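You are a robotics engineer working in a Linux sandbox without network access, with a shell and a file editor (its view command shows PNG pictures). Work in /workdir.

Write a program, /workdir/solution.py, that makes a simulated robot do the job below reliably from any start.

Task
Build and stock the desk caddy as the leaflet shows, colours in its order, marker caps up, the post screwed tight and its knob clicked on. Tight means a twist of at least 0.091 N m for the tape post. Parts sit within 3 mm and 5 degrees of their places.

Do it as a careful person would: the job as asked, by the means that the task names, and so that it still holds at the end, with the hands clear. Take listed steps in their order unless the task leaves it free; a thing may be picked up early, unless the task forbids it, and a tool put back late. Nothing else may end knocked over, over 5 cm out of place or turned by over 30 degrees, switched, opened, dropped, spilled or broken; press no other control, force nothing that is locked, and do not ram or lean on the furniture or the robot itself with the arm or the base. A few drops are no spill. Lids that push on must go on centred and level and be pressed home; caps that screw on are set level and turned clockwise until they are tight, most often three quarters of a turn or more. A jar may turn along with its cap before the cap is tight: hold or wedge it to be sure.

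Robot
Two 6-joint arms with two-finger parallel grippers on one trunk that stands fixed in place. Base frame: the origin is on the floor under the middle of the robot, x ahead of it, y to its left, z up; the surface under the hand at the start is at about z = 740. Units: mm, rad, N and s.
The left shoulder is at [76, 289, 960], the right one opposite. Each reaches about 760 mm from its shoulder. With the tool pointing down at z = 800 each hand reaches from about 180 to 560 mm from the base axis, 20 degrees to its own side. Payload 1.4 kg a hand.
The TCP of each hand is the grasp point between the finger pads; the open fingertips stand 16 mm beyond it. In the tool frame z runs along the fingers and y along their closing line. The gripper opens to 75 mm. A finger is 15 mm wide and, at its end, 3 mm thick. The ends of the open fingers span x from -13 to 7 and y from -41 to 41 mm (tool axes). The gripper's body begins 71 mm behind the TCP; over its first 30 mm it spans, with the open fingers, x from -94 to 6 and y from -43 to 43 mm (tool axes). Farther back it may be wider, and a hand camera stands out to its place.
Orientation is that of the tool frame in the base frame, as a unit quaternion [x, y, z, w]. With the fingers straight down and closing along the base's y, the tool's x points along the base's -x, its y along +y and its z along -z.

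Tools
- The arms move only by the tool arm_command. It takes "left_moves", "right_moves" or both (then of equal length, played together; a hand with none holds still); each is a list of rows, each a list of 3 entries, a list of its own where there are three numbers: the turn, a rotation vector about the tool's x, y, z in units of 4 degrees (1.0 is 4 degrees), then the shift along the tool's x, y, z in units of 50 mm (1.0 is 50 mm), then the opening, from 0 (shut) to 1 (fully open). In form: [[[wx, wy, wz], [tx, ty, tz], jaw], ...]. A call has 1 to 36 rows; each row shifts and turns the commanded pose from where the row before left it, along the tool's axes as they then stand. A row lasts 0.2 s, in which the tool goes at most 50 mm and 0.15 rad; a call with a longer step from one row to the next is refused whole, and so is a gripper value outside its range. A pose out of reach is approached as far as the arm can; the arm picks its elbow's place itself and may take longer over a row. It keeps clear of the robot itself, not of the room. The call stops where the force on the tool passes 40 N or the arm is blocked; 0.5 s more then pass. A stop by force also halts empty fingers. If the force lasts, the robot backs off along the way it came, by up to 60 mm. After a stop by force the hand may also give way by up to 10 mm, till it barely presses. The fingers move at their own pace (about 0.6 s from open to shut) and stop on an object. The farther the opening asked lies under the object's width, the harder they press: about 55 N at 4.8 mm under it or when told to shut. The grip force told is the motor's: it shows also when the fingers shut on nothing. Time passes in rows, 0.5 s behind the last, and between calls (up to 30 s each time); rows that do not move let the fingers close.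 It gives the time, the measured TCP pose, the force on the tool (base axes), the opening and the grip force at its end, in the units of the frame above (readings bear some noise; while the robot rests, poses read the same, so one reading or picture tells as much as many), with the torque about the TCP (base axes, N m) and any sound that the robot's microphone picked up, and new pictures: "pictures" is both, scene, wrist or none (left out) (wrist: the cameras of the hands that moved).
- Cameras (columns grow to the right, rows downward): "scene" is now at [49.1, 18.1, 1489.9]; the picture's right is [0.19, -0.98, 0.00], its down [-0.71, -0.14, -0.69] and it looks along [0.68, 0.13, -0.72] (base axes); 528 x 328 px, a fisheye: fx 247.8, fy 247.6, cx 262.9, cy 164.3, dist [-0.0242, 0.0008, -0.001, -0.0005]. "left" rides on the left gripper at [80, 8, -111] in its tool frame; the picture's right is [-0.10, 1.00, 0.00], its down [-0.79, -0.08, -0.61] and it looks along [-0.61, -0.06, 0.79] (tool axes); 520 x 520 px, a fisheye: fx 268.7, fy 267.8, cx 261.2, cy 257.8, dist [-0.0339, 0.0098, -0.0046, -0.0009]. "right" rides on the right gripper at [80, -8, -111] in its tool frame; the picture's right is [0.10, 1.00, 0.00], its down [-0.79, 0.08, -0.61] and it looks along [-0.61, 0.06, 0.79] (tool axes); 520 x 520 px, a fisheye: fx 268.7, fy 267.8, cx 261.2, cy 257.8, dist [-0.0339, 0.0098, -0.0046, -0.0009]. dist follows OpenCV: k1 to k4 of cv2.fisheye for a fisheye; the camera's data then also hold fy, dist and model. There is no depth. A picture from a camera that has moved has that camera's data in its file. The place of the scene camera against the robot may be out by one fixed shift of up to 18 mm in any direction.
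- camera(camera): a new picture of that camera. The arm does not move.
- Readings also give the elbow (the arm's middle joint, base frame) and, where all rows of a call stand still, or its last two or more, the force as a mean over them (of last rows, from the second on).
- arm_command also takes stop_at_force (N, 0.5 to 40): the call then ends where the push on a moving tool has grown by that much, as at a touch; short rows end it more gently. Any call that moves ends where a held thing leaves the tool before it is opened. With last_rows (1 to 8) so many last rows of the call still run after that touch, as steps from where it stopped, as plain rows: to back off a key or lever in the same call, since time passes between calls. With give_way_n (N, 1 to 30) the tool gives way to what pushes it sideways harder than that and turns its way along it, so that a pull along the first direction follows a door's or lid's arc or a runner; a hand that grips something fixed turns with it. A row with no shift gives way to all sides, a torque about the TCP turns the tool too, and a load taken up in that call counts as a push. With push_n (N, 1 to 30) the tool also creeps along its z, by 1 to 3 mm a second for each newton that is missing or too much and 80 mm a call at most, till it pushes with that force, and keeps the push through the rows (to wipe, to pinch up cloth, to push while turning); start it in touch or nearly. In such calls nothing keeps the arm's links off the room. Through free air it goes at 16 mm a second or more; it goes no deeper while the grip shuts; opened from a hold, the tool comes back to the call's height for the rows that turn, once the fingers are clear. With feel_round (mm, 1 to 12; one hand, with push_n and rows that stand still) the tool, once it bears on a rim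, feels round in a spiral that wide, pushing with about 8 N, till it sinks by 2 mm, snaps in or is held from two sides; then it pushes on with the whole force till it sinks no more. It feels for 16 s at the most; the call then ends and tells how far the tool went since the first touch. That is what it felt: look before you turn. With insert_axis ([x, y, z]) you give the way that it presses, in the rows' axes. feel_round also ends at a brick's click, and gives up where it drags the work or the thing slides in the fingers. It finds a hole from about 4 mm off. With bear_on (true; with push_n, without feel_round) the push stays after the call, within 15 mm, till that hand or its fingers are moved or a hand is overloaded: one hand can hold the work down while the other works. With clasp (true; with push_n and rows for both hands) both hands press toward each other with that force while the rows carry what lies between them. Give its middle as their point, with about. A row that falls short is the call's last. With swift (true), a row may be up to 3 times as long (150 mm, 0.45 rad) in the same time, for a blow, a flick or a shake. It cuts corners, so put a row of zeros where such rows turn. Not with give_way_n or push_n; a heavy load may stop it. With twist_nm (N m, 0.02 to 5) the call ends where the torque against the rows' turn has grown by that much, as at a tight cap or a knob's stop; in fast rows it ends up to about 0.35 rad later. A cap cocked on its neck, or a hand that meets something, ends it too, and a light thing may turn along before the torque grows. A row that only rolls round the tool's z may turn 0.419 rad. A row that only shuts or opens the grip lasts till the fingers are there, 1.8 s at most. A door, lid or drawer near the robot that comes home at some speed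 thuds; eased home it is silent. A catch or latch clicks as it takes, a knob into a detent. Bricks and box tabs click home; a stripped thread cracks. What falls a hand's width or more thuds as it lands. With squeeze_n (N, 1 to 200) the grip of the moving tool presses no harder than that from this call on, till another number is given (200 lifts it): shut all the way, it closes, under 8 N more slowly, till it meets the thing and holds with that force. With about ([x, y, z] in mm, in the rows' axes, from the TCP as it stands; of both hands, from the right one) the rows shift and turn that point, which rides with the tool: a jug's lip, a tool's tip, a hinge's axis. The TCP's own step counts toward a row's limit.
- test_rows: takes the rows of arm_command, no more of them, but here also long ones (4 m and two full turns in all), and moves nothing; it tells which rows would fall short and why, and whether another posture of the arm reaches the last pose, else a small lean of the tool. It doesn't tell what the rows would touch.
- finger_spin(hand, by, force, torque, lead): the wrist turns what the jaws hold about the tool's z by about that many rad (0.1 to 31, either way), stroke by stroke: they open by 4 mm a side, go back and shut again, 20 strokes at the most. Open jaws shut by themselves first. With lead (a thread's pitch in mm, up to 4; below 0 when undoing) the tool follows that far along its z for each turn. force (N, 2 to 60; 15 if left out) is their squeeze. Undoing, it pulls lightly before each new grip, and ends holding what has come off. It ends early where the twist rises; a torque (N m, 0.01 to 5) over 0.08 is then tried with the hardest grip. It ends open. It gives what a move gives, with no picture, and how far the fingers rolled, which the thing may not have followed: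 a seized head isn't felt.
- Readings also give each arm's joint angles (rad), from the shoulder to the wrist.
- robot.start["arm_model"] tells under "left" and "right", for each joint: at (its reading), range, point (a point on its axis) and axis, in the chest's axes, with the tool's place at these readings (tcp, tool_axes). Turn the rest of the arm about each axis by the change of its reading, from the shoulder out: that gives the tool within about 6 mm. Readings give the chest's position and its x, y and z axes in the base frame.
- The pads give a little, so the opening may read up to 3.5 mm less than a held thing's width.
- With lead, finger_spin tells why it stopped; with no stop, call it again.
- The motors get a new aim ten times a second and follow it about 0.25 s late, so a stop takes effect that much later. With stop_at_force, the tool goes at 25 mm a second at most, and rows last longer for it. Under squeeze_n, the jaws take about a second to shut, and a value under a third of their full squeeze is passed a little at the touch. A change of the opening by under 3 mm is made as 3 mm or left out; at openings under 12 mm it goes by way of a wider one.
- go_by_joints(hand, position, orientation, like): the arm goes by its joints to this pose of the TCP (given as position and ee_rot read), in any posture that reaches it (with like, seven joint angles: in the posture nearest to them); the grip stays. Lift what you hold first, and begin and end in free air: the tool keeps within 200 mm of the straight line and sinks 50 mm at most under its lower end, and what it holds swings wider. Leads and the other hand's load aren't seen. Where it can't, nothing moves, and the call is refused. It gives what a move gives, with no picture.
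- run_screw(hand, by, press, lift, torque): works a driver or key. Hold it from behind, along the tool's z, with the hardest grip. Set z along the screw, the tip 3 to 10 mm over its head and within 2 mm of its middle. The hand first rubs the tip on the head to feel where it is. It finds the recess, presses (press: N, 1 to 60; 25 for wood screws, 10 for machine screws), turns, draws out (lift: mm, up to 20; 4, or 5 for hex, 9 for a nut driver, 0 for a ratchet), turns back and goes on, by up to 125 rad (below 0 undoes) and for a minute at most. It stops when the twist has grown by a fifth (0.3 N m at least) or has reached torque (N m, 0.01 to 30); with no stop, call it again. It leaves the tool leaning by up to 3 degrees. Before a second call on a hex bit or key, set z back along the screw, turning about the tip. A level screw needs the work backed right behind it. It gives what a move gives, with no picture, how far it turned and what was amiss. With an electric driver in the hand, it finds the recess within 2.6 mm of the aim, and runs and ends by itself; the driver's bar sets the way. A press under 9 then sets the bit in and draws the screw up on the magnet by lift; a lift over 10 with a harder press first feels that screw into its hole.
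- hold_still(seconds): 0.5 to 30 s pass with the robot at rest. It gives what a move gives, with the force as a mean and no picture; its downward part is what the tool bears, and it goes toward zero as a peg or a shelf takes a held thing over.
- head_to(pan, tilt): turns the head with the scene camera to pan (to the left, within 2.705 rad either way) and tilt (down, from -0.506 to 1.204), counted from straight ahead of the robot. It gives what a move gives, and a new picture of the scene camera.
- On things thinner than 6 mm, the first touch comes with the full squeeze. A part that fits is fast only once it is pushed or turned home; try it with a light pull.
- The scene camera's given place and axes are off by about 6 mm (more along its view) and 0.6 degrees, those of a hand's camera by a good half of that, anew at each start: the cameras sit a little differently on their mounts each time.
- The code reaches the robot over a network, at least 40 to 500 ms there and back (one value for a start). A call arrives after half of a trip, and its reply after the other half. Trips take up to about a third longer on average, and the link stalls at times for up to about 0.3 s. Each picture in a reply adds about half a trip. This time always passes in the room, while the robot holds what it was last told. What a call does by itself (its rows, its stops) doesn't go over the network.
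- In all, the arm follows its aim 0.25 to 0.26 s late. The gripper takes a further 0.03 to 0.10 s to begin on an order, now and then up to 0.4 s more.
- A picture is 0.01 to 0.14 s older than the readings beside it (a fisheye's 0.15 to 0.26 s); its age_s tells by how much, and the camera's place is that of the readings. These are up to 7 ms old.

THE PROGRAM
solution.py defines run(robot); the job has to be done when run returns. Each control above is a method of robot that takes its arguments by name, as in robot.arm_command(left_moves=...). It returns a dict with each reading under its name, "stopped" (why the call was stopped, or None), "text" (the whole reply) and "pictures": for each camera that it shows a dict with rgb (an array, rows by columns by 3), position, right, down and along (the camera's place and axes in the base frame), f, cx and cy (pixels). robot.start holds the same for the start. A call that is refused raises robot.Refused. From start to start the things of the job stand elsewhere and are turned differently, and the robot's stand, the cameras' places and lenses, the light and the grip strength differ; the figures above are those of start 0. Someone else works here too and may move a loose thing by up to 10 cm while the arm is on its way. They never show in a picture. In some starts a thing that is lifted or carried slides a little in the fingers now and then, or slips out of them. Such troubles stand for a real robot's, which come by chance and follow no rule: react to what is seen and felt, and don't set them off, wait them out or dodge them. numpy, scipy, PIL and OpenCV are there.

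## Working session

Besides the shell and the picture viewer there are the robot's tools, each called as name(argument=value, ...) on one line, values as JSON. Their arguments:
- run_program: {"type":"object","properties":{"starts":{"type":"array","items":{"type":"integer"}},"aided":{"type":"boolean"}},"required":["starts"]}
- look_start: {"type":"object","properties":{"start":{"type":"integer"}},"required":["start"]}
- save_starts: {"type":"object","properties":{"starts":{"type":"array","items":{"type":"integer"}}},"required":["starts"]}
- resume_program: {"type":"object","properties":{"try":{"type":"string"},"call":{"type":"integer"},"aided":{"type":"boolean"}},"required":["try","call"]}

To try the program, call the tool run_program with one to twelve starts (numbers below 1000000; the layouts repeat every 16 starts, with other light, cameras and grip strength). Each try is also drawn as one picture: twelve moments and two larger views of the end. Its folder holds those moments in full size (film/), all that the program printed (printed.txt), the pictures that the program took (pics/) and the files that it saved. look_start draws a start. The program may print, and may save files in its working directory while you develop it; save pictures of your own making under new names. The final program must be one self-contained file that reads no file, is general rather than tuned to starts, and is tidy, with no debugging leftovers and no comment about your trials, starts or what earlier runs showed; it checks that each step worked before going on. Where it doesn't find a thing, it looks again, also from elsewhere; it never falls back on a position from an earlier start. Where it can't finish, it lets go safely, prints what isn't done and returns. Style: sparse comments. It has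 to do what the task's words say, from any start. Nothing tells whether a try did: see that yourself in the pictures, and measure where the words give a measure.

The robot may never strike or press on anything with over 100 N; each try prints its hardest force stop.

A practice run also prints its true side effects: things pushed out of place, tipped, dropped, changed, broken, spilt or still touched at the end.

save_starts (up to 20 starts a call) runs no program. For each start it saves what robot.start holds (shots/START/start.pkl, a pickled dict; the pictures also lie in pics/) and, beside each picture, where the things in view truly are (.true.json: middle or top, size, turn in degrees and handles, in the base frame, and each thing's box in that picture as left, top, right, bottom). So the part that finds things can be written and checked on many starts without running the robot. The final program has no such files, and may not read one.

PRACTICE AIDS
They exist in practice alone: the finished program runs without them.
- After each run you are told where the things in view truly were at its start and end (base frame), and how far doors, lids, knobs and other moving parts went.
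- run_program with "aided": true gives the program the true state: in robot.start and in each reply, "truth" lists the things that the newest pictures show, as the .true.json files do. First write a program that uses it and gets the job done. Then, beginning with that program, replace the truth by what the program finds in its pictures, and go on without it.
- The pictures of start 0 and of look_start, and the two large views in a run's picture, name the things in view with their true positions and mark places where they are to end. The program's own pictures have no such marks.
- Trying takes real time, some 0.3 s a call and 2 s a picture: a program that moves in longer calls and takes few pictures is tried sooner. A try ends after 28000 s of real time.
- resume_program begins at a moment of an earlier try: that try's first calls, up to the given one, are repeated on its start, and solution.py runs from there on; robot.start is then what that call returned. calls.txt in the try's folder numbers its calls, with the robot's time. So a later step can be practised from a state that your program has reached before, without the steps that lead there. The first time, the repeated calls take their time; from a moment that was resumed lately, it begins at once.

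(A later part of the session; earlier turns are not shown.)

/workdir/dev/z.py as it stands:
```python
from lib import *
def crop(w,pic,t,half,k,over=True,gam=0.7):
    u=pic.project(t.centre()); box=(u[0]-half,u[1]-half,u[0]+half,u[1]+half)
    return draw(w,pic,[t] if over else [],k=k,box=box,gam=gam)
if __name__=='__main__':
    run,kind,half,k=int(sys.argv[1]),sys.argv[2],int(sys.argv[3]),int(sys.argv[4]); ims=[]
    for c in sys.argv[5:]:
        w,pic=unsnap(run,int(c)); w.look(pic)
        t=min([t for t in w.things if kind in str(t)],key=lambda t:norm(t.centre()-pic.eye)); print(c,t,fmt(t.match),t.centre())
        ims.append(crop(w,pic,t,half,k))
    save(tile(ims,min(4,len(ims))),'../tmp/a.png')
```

View /workdir/runs/028_start14/film.png

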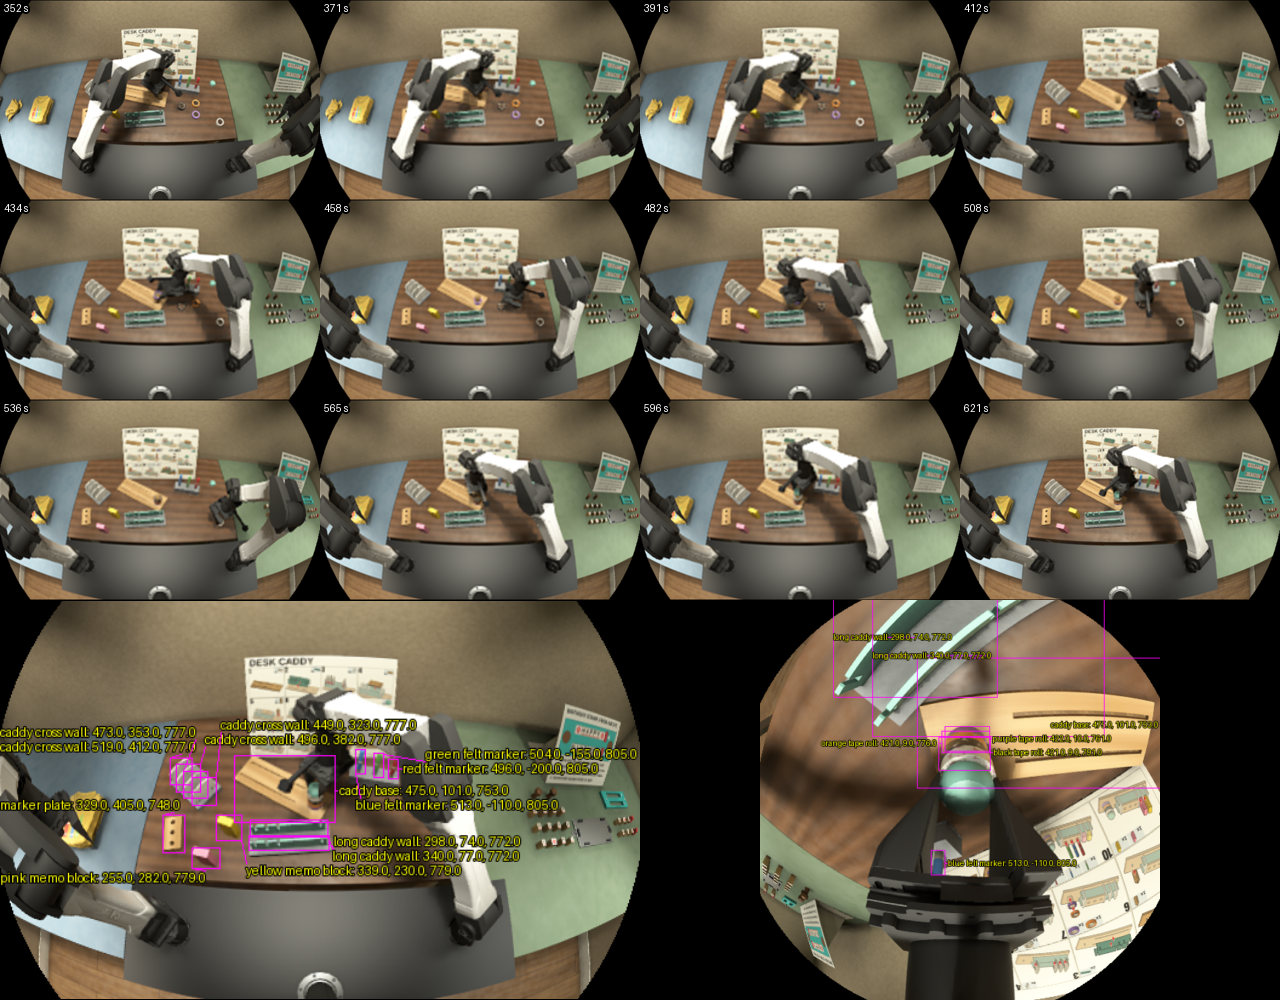

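```bash
cd /workdir; ls runs/028_start14/film; head -c 3000 tmp/truth.txt; ls shots | head; ls shots/* | head -20
```

```text
00_352s.png
01_371s.png
02_391s.png
03_412s.png
04_434s.png
05_458s.png
06_482s.png
07_508s.png
08_536s.png
09_565s.png
10_596s.png
11_621s.png
--- start 0
   black tape roll [314.0, -467.0, 747.0] [42.0, 42.0, 15.0] 156.0 [740.0, 755.0] 
   blue felt marker [480.0, -274.0, 805.0] [14.0, 14.0, 123.0] -90.0 [744.0, 867.0] 
   caddy base [405.0, -30.0, 753.0] [282.0, 96.0, 26.0] -88.0 [740.0, 766.0] 
   caddy cross wall [454.0, 162.0, 777.0] [78.0, 5.0, 66.0] -4.0 [744.0, 810.0] 
   caddy cross wall [456.0, 200.0, 777.0] [78.0, 5.0, 66.0] -4.0 [744.0, 810.0] 
   caddy cross wall [459.0, 238.0, 777.0] [78.0, 5.0, 66.0] -4.0 [744.0, 810.0] 
   caddy cross wall [461.0, 276.0, 777.0] [78.0, 5.0, 66.0] -4.0 [744.0, 810.0] 
   green felt marker [480.0, -320.0, 805.0] [14.0, 14.0, 123.0] -90.0 [744.0, 867.0] 
   long caddy wall [249.0, -31.0, 772.0] [187.0, 5.0, 57.0] -103.0 [744.0, 801.0] 
   long caddy wall [290.0, -40.0, 772.0] [187.0, 5.0, 57.0] -103.0 [744.0, 801.0] 
   marker plate [402.0, 345.0, 748.0] [99.0, 55.0, 16.0] 175.0 [740.0, 756.0] 
   orange tape roll [396.0, -242.0, 747.0] [42.0, 42.0, 15.0] -128.0 [740.0, 755.0] 
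   pink memo block [298.0, 149.0, 779.0] [21.0, 42.0, 78.0] -121.0 [740.0, 818.0] 
   purple tape roll [396.0, -462.0, 747.0] [42.0, 42.0, 15.0] 147.0 [740.0, 755.0] 
   red felt marker [480.0, -366.0, 805.0] [14.0, 14.0, 123.0] -90.0 [744.0, 867.0] 
   yellow memo block [327.0, -243.0, 779.0] [21.0, 42.0, 78.0] 116.0 [740.0, 818.0] 
--- start 1
   black tape roll [410.0, -351.0, 747.0] [42.0, 42.0, 15.0] -91.0 [740.0, 755.0] 
   blue felt marker [569.0, -241.0, 805.0] [14.0, 14.0, 123.0] -83.0 [744.0, 867.0] 
   caddy base [481.0, 1.0, 753.0] [282.0, 96.0, 26.0] -80.0 [740.0, 766.0] 
   caddy cross wall [560.0, 224.0, 777.0] [78.0, 5.0, 66.0] -3.0 [744.0, 810.0] 
   caddy cross wall [562.0, 261.0, 777.0] [78.0, 5.0, 66.0] -3.0 [744.0, 810.0] 
   caddy cross wall [564.0, 299.0, 777.0] [78.0, 5.0, 66.0] -3.0 [744.0, 810.0] 
   caddy cross wall [566.0, 337.0, 777.0] [78.0, 5.0, 66.0] -3.0 [744.0, 810.0] 
   green felt marker [574.0, -287.0, 805.0] [14.0, 14.0, 123.0] -83.0 [744.0, 867.0] 
   long caddy wall [297.0, -19.0, 772.0] [187.0, 5.0, 57.0] -94.0 [744.0, 801.0] 
   long caddy wall [339.0, -22.0, 772.0] [187.0, 5.0, 57.0] -94.0 [744.0, 801.0] 
   marker plate [412.0, 301.0, 748.0] [99.0, 55.0, 16.0] -134.0 [740.0, 756.0] 
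   orange tape roll [372.0, -419.0, 747.0] [42.0, 42.0, 15.0] 98.0 [740.0, 755.0] 
   pink memo block [533.0, 424.0, 779.0] [21.0, 42.0, 78.0] -16.0 [740.0, 818.0] 
   purple tape roll [317.0, -311.0, 747.0] [42.0, 42.0, 15.0] 131.0 [740.0, 755.0] 
   red felt marker [580.0, -332.0, 805.0] [14.0, 14.0, 123.0] -83.0 [744.0, 867.0] 
   yellow memo block [359.0, 166.0, 779.0] [21.0, 42.0, 78.0] 26.0 [740.0, 818.0] 
--- start 2
   black tape roll [300.0, -515.0, 747.0] [42.0, 42.0, 15.0] -139.0 [740.0, 755.0] 
   blue felt marker [443.0, -336.0, 805.0] [14.0, 14.0, 123.0] -93.0 [744.0, 867.0] 
   caddy base [425.0, -135.0, 753.0] [282.0, 96.0, 26.0] -87.0 [740.0, 766.0] 
   caddy cross wall [438.0, 117.0, 777.0] [78.0, 5.0, 66.0] -2.0 [744.0, 810.0] 0
1
10
11
12
13
14
15
2
3
shots/0:
pics
start.pkl

shots/1:
pics
start.pkl

shots/10:
pics
start.pkl

shots/11:
pics
start.pkl

shots/12:
pics
start.pkl
```

```bash
cd /workdir/dev; ls ../runs/028_start14/ov/*.pkl | sed 's/.*\///' | tr '\n' ' '; echo; cat fitshape.py; cat f2.py; python z.py 28 post 55 5 185 187 207 229
```

```text
0174.pkl 0176.pkl 0182.pkl 0184.pkl 0186.pkl 0192.pkl 0196.pkl 0198.pkl 0200.pkl 0204.pkl 0206.pkl 0208.pkl 0214.pkl 0218.pkl 0220.pkl 0222.pkl 0226.pkl 0228.pkl 0230.pkl 0235.pkl 0239.pkl 0241.pkl 0243.pkl 0248.pkl 0250.pkl 0252.pkl 0256.pkl 0260.pkl 0262.pkl 0264.pkl 0270.pkl 0272.pkl 0274.pkl 0278.pkl 0289.pkl 
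from z import *
from scipy.optimize import minimize
def score(pic,w,t,sig):
    os_=w.outlines(pic,[t])
    if not os_: return 0
    o=os_[0]; im=pic.blurs[sig]
    f=lambda d:cv2.remap(im,(o.uv+d*o.normals)[None,:,0].astype(np.float32),(o.uv+d*o.normals)[None,:,1].astype(np.float32),cv2.INTER_CUBIC)[0]
    g=norm(f(0.7)-f(-0.7))
    return np.average(np.sqrt(g+0.01),weights=o.length+1e-6)
def fit(kind,make,p0,shots,free=lambda p:None,half=60):
    V=[]
    for run,c in shots:
        w,pic=unsnap(run,c); ts=[t for t in w.things if t.kind==kind and t.known]; t=min(ts,key=lambda t:norm(t.centre()-pic.eye))
        t.known=False; w.look(pic); t.known=True
        pic.blurs={s:cv2.GaussianBlur(np.log(pic.rgb.astype(np.float32)+15),(0,0),s) for s in (3,1.5,0.7)}; V.append((w,pic,t))
    P0=V[-1][2].pose().copy(); n=len(V)
    def setp(x):
        SHAPES[kind]=make(*x[2:2+len(p0)])
        for i,(w,pic,t) in enumerate(V): t.parent=None; t.local=shifted(P0,np.r_[x[:2],0]+x[2+len(p0)+2*i:][:2]@pic.pose[:3,:2].T)
    def cost(x,sig):
        setp(x); return -sum(score(pic,w,t,sig) for w,pic,t in V)+0.003*(x[2+len(p0):]**2).sum()
    x=np.r_[0,0,p0,np.zeros(2*n)]; rng=np.random.default_rng(0)
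    for sig,st in ((3,2),(1.5,0.8),(0.7,0.4),(0.7,0.15)):
        best=cost(x,sig)
        for it in range(450):
            y=x+rng.normal(size=len(x))*st*(rng.random(len(x))<0.22)*np.r_[np.ones(2+len(p0)),np.full(2*n,0.4)]; c=cost(y,sig)
            if c<best: x,best=y,c
        print(sig,'%.3f'%best,x)
    setp(x); save(tile([crop(w,pic,t,half,4) for w,pic,t in V],min(4,n)),'../tmp/a.png')
from fitshape import *
def knob(dr0,r1,r2,h1,h2,H):
    h1=np.clip(h1,1,5); h2=np.clip(h2,9,17); r0=r1-np.clip(dr0,0.5,4)
    return Shape().lathe([(r0,0),(r1,h1),(r1,h2),(r2,H)]).circle(r0,0,-1).circle(r2,H,1)
def post(r,H,b,hp,c):
    a=3; rp=3.9; hp=np.clip(hp,8,12); c=np.clip(c,0.3,3.5)
    return Shape().lathe([(r-c,0),(r,c),(r,H-a),(r-b,H)]).circle(r-c,0,-1).circle(r-b,H,1).lathe([(rp,H),(rp,H+hp-1),(rp-1,H+hp)]).circle(rp-1,H+hp,1)
if sys.argv[1]=='k': fit('knob',knob,[2,18.7,15.3,3,14,20.5],[(18,211),(18,213),(18,215),(19,255),(19,257),(19,259),(19,261)])
else: fit('post',post,[13.2,68,2.5,10,2],[(19,229),(19,231),(19,235),(19,237)],half=90)Traceback (most recent call last):
  File "/workdir/dev/z.py", line 8, in <module>
    w,pic=unsnap(run,int(c)); w.look(pic)
          ~~~~~~^^^^^^^^^^^^
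  File "/workdir/dev/lib.py", line 52, in unsnap
    w,cam,d,png=pickle.load(open(glob.glob(f'/workdir/runs/{run:03d}_start{start}/ov/{call:04d}.pkl')[0],'rb'))
                                 ~~~~~~~~~~~~~~~~~~~~~~~~~~~~~~~~~~~~~~~~~~~~~~~~~~~~~~~~~~~~~~~~~~~~^^^
IndexError: list index out of range
```

```bash
cd /workdir/dev; python z.py 28 post 65 5 182 184 204 226 2>&1 | tail
```

```text
182 post None [428.7   11.97 789.45]
184 post None [428.51  12.21 788.83]
204 post None [428.82  12.48 789.02]
226 post <e0.73 c0.52 s0.57 n82> [428.47  12.23 789.16]
```

View /workdir/tmp/a.png

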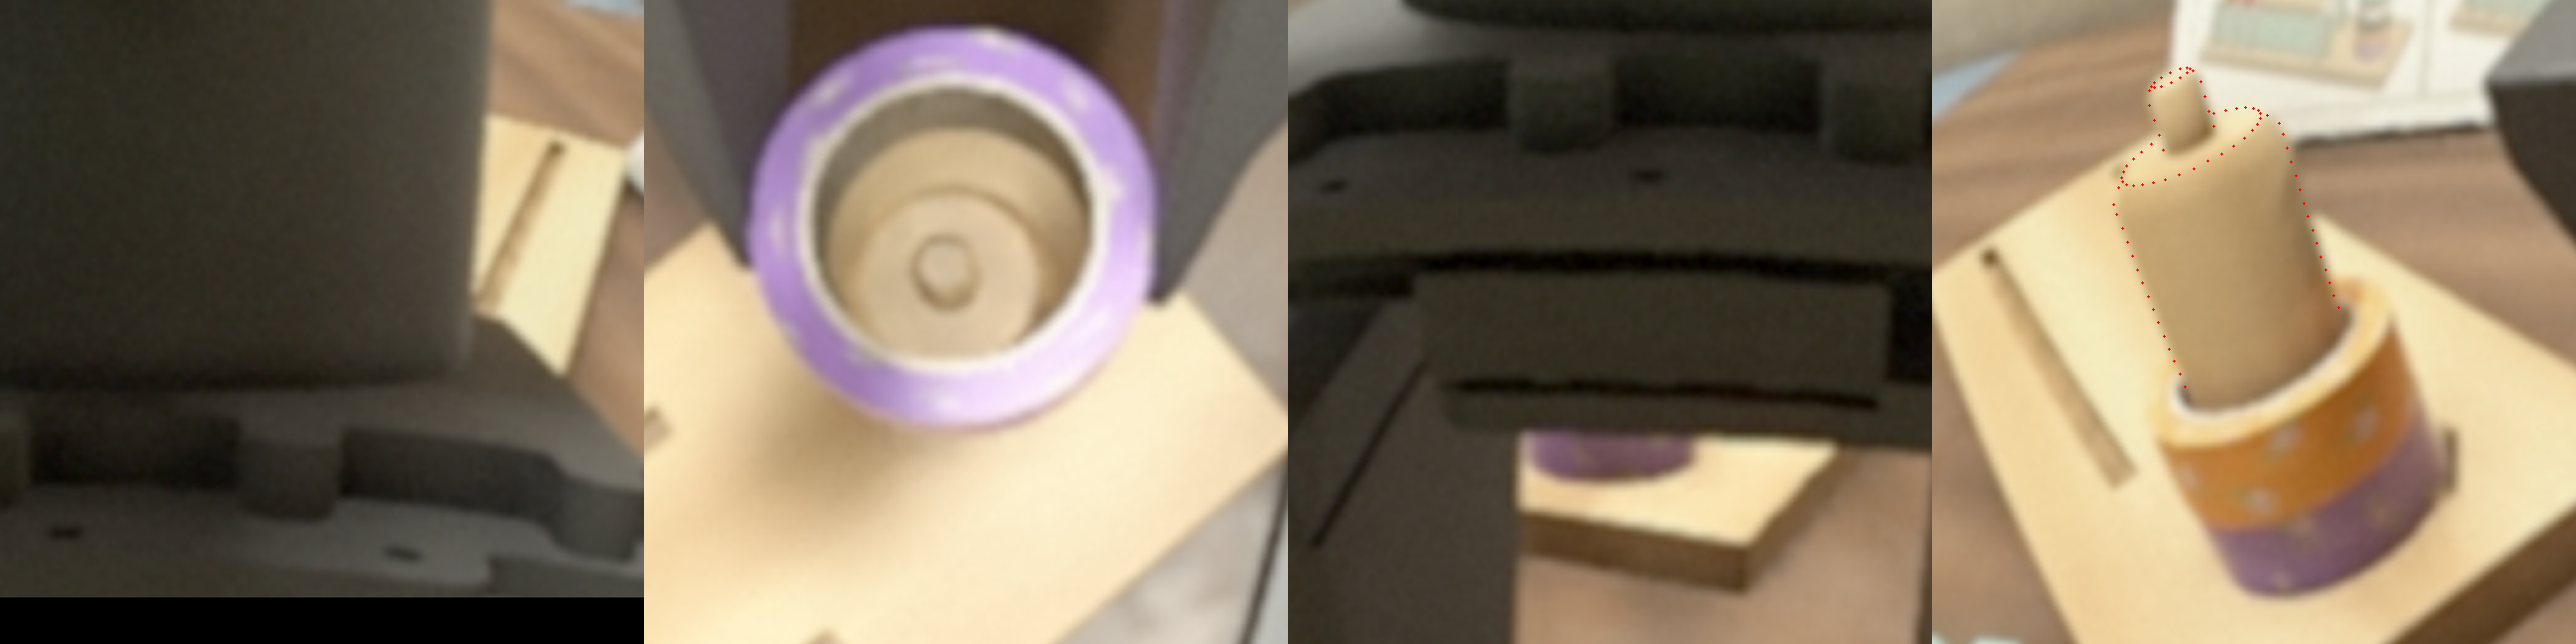

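```bash
cd /workdir; cat runs/026_start14/solution.py; cat runs/024_start2/log.txt | tail -20; cat runs/024_start2/solution.py; cat runs/026_start14/log.txt | head -20; tail -30 runs/027_start14/log.txt; cat runs/027_start14/solution.py
```

```text
import sys; sys.path.insert(0,'/workdir/dev')
from lib import *
def run(robot):
    job,first=begin(robot,'/workdir/runs/024_start14/ck_0065.pkl')
    arm=job.arms[0]; post=arm.held; site=job.site; base=job.base
    job.release(arm,site._replace(local=shifted(site.local,2.7*Z)))
    def state(tag):
        r=job.robot.last
        note(tag,'post',post.local[:3,3],post.match,'base',base.pose()[:2,3],np.degrees(yaw_of(base.pose())),'F',arm.force,'M',np.array(r[arm.name+'_wrist_torque'])*100,'w',arm.width,'q6',arm.q[5])
    arm,grasp,arc=best_arc(job.arms,post); note(arm.name,grasp.tool,len(arc))
    job.step_aside(job.other(arm)); arm.jaw=grasp.opening
    job.travel(arm,shifted(post.pose()@arc[0]@grasp.tool,32*Z)); job.sight(arm,post,loose(2,0,0,1)); state('over')
    for k in range(14):
        post.local=frame(post.local[:3,3],site.local[:3,:3]); y0=yaw_of(base.pose())
        job.settle(arm,post.pose()@arc[0]@grasp.tool); job.set_jaw(arm,0,200); state('shut')
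        job.trace(arm,shifted(post.pose()@arc@grasp.tool,-2*Z),free=False); state('turned')
        note('   off',(inverse(post.pose()@arc[-1])@arm.pose()@inverse(grasp.tool))[:3,3])
        job.relax(arm); job.set_jaw(arm,grasp.opening)
        here=shifted(post.pose(),(apply(arm.pose(),PAD)-post.pose()[:3,3])*(1,1,0))
        job.trace(arm,here@arc[::-2]@grasp.tool)
        post.loosen(loose(0.1,0.7,0.1,0)); job.sight(arm,post,loose(4,0,0,6)); state('back %d'%k)
        checkpoint(job,k)
        if abs(wrap(yaw_of(base.pose())-y0))>8*DEG: break
[23] === checkpoint 0
import sys; sys.path.insert(0,'/workdir/dev')
from lib import *
def run(robot):
    job,first=begin(robot)
    WATCH.update(('tape post','post'))
    job.survey(); checkpoint(job,0)
    S=job.steps()
    arm,site=job.fetch(job.things('post'),S[7].site,SCREWING)
    checkpoint(job,'held')
    job.approach(arm,site,frame(17*Z)); 
    for z in np.arange(14,-5,-3):
        job.guide(arm,site,[frame((z+1.5)*Z),frame(z*Z),frame(z*Z)]); job.report(arm,site,'z %d'%z)
    job.look(arm); job.report(arm,site,'seen'); job.site=site
    note([t for t in job.robot.last.get('truth',[]) if 'post' in t['name'] or 'base' in t['name']])
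    checkpoint(job,'on')
    for k in range(2):
        r=job.call('finger_spin',hand=arm.name,by=12,lead=1.0,torque=0.15); note(r['text'])
        job.lose_command(arm)
        if arm.held:
            t=arm.held; arm.held=None; t.put(job.base,site.local,loose(0.5,4,0.5,1))
        arm.jaw=arm.width; job.base.loosen(loose(5,0,0,5)); job.look(arm); note(t.match,t.local[:3,3],job.base.pose()[:3,3],np.degrees(yaw_of(job.base.pose())))
        note([t for t in job.robot.last.get('truth',[]) if 'post' in t['name'] or 'base' in t['name']])
[69]   sight post <e0.83 c0.14 s0.95 n159>
[69]   released (0.0 -0.2 0.2 -0.4 -0.3 0.0)
[69] left (-1.0 0.0 0.2 -1.2 0.0 1.0 0.0 0.0 -0.2 0.0 -1.0 58.9 0.0 0.0 0.0 1.0) 22
[71]   sight post <e0.72 c0.00 s0.94 n153>
[71] over post (106.4 0.3 16.0) <e0.72 c0.00 s0.94 n153> base (471.5 100.9) -101.47 F (-5.2 5.2 -1.0) M (-8.0 0.0 1.0) w 50.50 q6 1.73
[75] shut post (106.4 0.3 16.0) <e0.72 c0.00 s0.94 n153> base (471.5 100.9) -101.47 F (-0.8 1.4 -0.3) M (-10.0 1.0 0.0) w 25.50 q6 1.73
[76] turned post (106.4 0.3 16.0) <e0.72 c0.00 s0.94 n153> base (471.5 100.9) -101.47 F (-1.0 1.6 0.1) M (-5.0 -20.0 7.0) w 25.50 q6 -0.07
[76]    off (0.6 0.5 -0.7)
[80]   sight post <e0.61 c0.00 s0.93 n147>
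[80] back 0 post (106.3 0.2 14.6) <e0.61 c0.00 s0.93 n147> base (471.9 100.8) -101.45 F (-0.5 1.6 -0.6) M (-5.0 0.0 -5.0) w 50.50 q6 1.64
[80] === checkpoint 0
[84] shut post (106.3 0.2 14.6) <e0.61 c0.00 s0.93 n147> base (471.9 100.8) -101.45 F (-4.3 2.8 -0.3) M (-10.0 -7.0 2.0) w 25.50 q6 1.73
[85] turned post (106.3 0.2 14.6) <e0.61 c0.00 s0.93 n147> base (471.9 100.8) -101.45 F (3.8 -3.8 1.8) M (-1.0 -13.0 9.0) w 25.50 q6 -0.08
[85]    off (-0.5 -0.0 -1.9)
[89]   sight post <e0.71 c0.00 s0.93 n147>
[89] back 1 post (106.3 0.1 14.2) <e0.71 c0.00 s0.93 n147> base (472.4 99.9) -101.77 F (1.4 -1.5 -0.9) M (-1.0 3.0 -6.0) w 50.50 q6 1.64
[89] === checkpoint 1
[93] shut post (106.3 0.1 14.2) <e0.71 c0.00 s0.93 n147> base (472.4 99.9) -101.77 F (-7.7 6.0 0.0) M (-5.0 -5.0 1.0) w 25.50 q6 1.72
[94] turned post (106.3 0.1 14.2) <e0.71 c0.00 s0.93 n147> base (472.4 99.9) -101.77 F (-7.8 6.9 0.2) M (1.0 0.0 9.0) w 25.50 q6 -0.08
[94]    off (1.0 0.6 1.2)
[176] shut 15 0.15 5 post (106.7 -0.3 12.5) base (477.3 114.6) -120.77 F (3.7 -3.8 0.3) M (3.0 -5.0 11.0) w 26.00 grip 13.50 q6 1.38
[177] turned post (106.7 -0.3 12.5) base (477.3 114.6) -120.77 F (-3.1 3.2 1.4) M (6.0 -12.0 27.0) w 26.00 grip 13.60 q6 0.88
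[177]    off (-3.2 0.8 -1.5) -29.23
[181]   sight post <e0.75 c0.00 s0.76 n119>
[181] back 3 post (106.7 -0.4 12.1) base (476.3 111.2) -122.06 F (2.2 -0.4 -0.6) M (-3.0 0.0 -7.0) w 50.00 grip 0.10 q6 1.39
[181] === checkpoint 3
[183] shut 15 None 5 post (106.7 -0.4 12.1) base (476.3 111.2) -122.06 F (-1.1 0.7 0.2) M (-6.0 -5.0 4.0) w 26.00 grip 13.70 q6 1.36
[184] turned post (106.7 -0.4 12.1) base (476.3 111.2) -122.06 F (-1.5 1.5 0.8) M (0.0 -3.0 27.0) w 26.00 grip 13.90 q6 0.86
[184]    off (1.0 0.2 -0.9) -28.76
[188]   sight post <e0.75 c0.00 s0.76 n120>
[188] back 4 post (106.8 -0.5 12.2) base (476.5 111.7) -122.38 F (-0.6 2.5 -0.2) M (-4.0 2.0 -4.0) w 50.00 grip 0.10 q6 1.37
[188] === checkpoint 4
[190] shut 8 None 5 post (106.8 -0.5 12.2) base (476.5 111.7) -122.38 F (-0.7 0.1 0.2) M (-4.0 -5.0 2.0) w 26.20 grip 6.90 q6 1.35
[191] turned post (106.8 -0.5 12.2) base (476.5 111.7) -122.38 F (-2.2 2.3 0.8) M (-5.0 -8.0 16.0) w 26.50 grip 7.00 q6 0.85
[191]    off (-1.1 1.4 -1.3) -29.46
[195]   sight post <e0.75 c0.00 s0.76 n119>
[195] back 5 post (106.9 -0.5 12.3) base (476.4 111.6) -122.35 F (-0.4 1.3 -1.5) M (-9.0 -2.0 -6.0) w 50.50 grip 0.00 q6 1.36
[195] === checkpoint 5
[197] shut 200 0.15 8 post (106.9 -0.5 12.3) base (476.4 111.6) -122.35 F (0.7 -1.1 0.8) M (9.0 7.0 2.0) w 25.50 grip 53.00 q6 1.35
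[198] turned post (106.9 -0.5 12.3) base (476.4 111.6) -122.35 F (1.7 0.4 2.4) M (7.0 15.0 70.0) w 25.50 grip 52.70 q6 0.90
[198]    off (0.6 -1.8 0.9) -26.35
[202]   sight post <e0.77 c0.00 s0.77 n121>
[202] back 6 post (107.0 -0.6 12.4) base (476.8 109.8) -122.88 F (-0.4 0.4 -0.1) M (-5.0 -3.0 -9.0) w 50.50 grip 0.10 q6 1.36
[202] === checkpoint 6
[204] shut 200 0.6 18 post (107.0 -0.6 12.4) base (476.8 109.8) -122.88 F (-0.9 -0.4 -0.6) M (-11.0 -2.0 0.0) w 25.50 grip 53.00 q6 1.35
[205] turned post (107.0 -0.6 12.4) base (476.8 109.8) -122.88 F (-3.4 1.3 6.1) M (9.0 5.0 72.0) w 25.50 grip 52.70 q6 0.89
[205]    off (-1.5 1.3 -2.1) -26.34
[209]   sight post <e0.76 c0.00 s0.76 n119>
[209] back 7 post (107.1 -0.7 12.3) base (476.9 110.5) -122.94 F (0.6 -0.1 0.1) M (-3.0 2.0 -3.0) w 50.50 grip 0.10 q6 1.35
[209] === checkpoint 7
import sys; sys.path.insert(0,'/workdir/dev')
from lib import *
def run(robot):
    job,first=begin(robot,'/workdir/runs/026_start14/ck_0152.pkl')
    post=job.things('post')[0]; base=job.base; site=job.site
    def state(tag):
        r=job.robot.last
        note(tag,'post',post.local[:3,3],'base',base.pose()[:2,3],np.degrees(yaw_of(base.pose())),'F',arm.force,'M',np.array(r[arm.name+'_wrist_torque'])*100,'w',arm.width,'grip',arm.grip,'q6',arm.q[5])
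    arm,grasp,arc=best_arc(job.arms,post)
    for k,(sq,tw,press) in enumerate([(15,0.15,2),(15,0.15,2),(15,0.15,2),(15,0.15,5),(15,None,5),(8,None,5),(200,0.15,8),(200,0.6,18)]):
        post.local=frame(post.local[:3,3],site.local[:3,:3])
        job.line(arm,post.pose()@arc[0]@grasp.tool); job.set_jaw(arm,0,sq); state('shut %s %s %s'%(sq,tw,press))
        way=arc if k<3 else arc[[0,0,0,1,2,3,4,5,6]]
        rows=arm.rows(arm.lead(arm.joints_to(shifted(post.pose()@way@grasp.tool,-press*Z))[0]))+arm.rows([arm.command])
        done=job.play(arm,rows,**({'twist_nm':tw} if tw else {})); state('turned')
        off=inverse(post.pose())@arm.pose()@inverse(grasp.tool); note('   off',off[:3,3],np.degrees(wrap(yaw_of(off)-yaw_of(arc[0]))))
        job.relax(arm); job.set_jaw(arm,grasp.opening); job.sync(arm)
        here=shifted(post.pose(),(apply(arm.pose(),PAD)-post.pose()[:3,3])*(1,1,0))
        job.trace(arm,here@np.array([arc[0]@flat(0,0,0,a) for a in np.linspace(wrap(yaw_of(off)-yaw_of(arc[0])),0,11)])@grasp.tool)
        post.loosen(loose(0.1,0.7,0.1,0)); job.sight(arm,post,loose(4,0,0,6)); state('back %d'%k)
        checkpoint(job,k)
```

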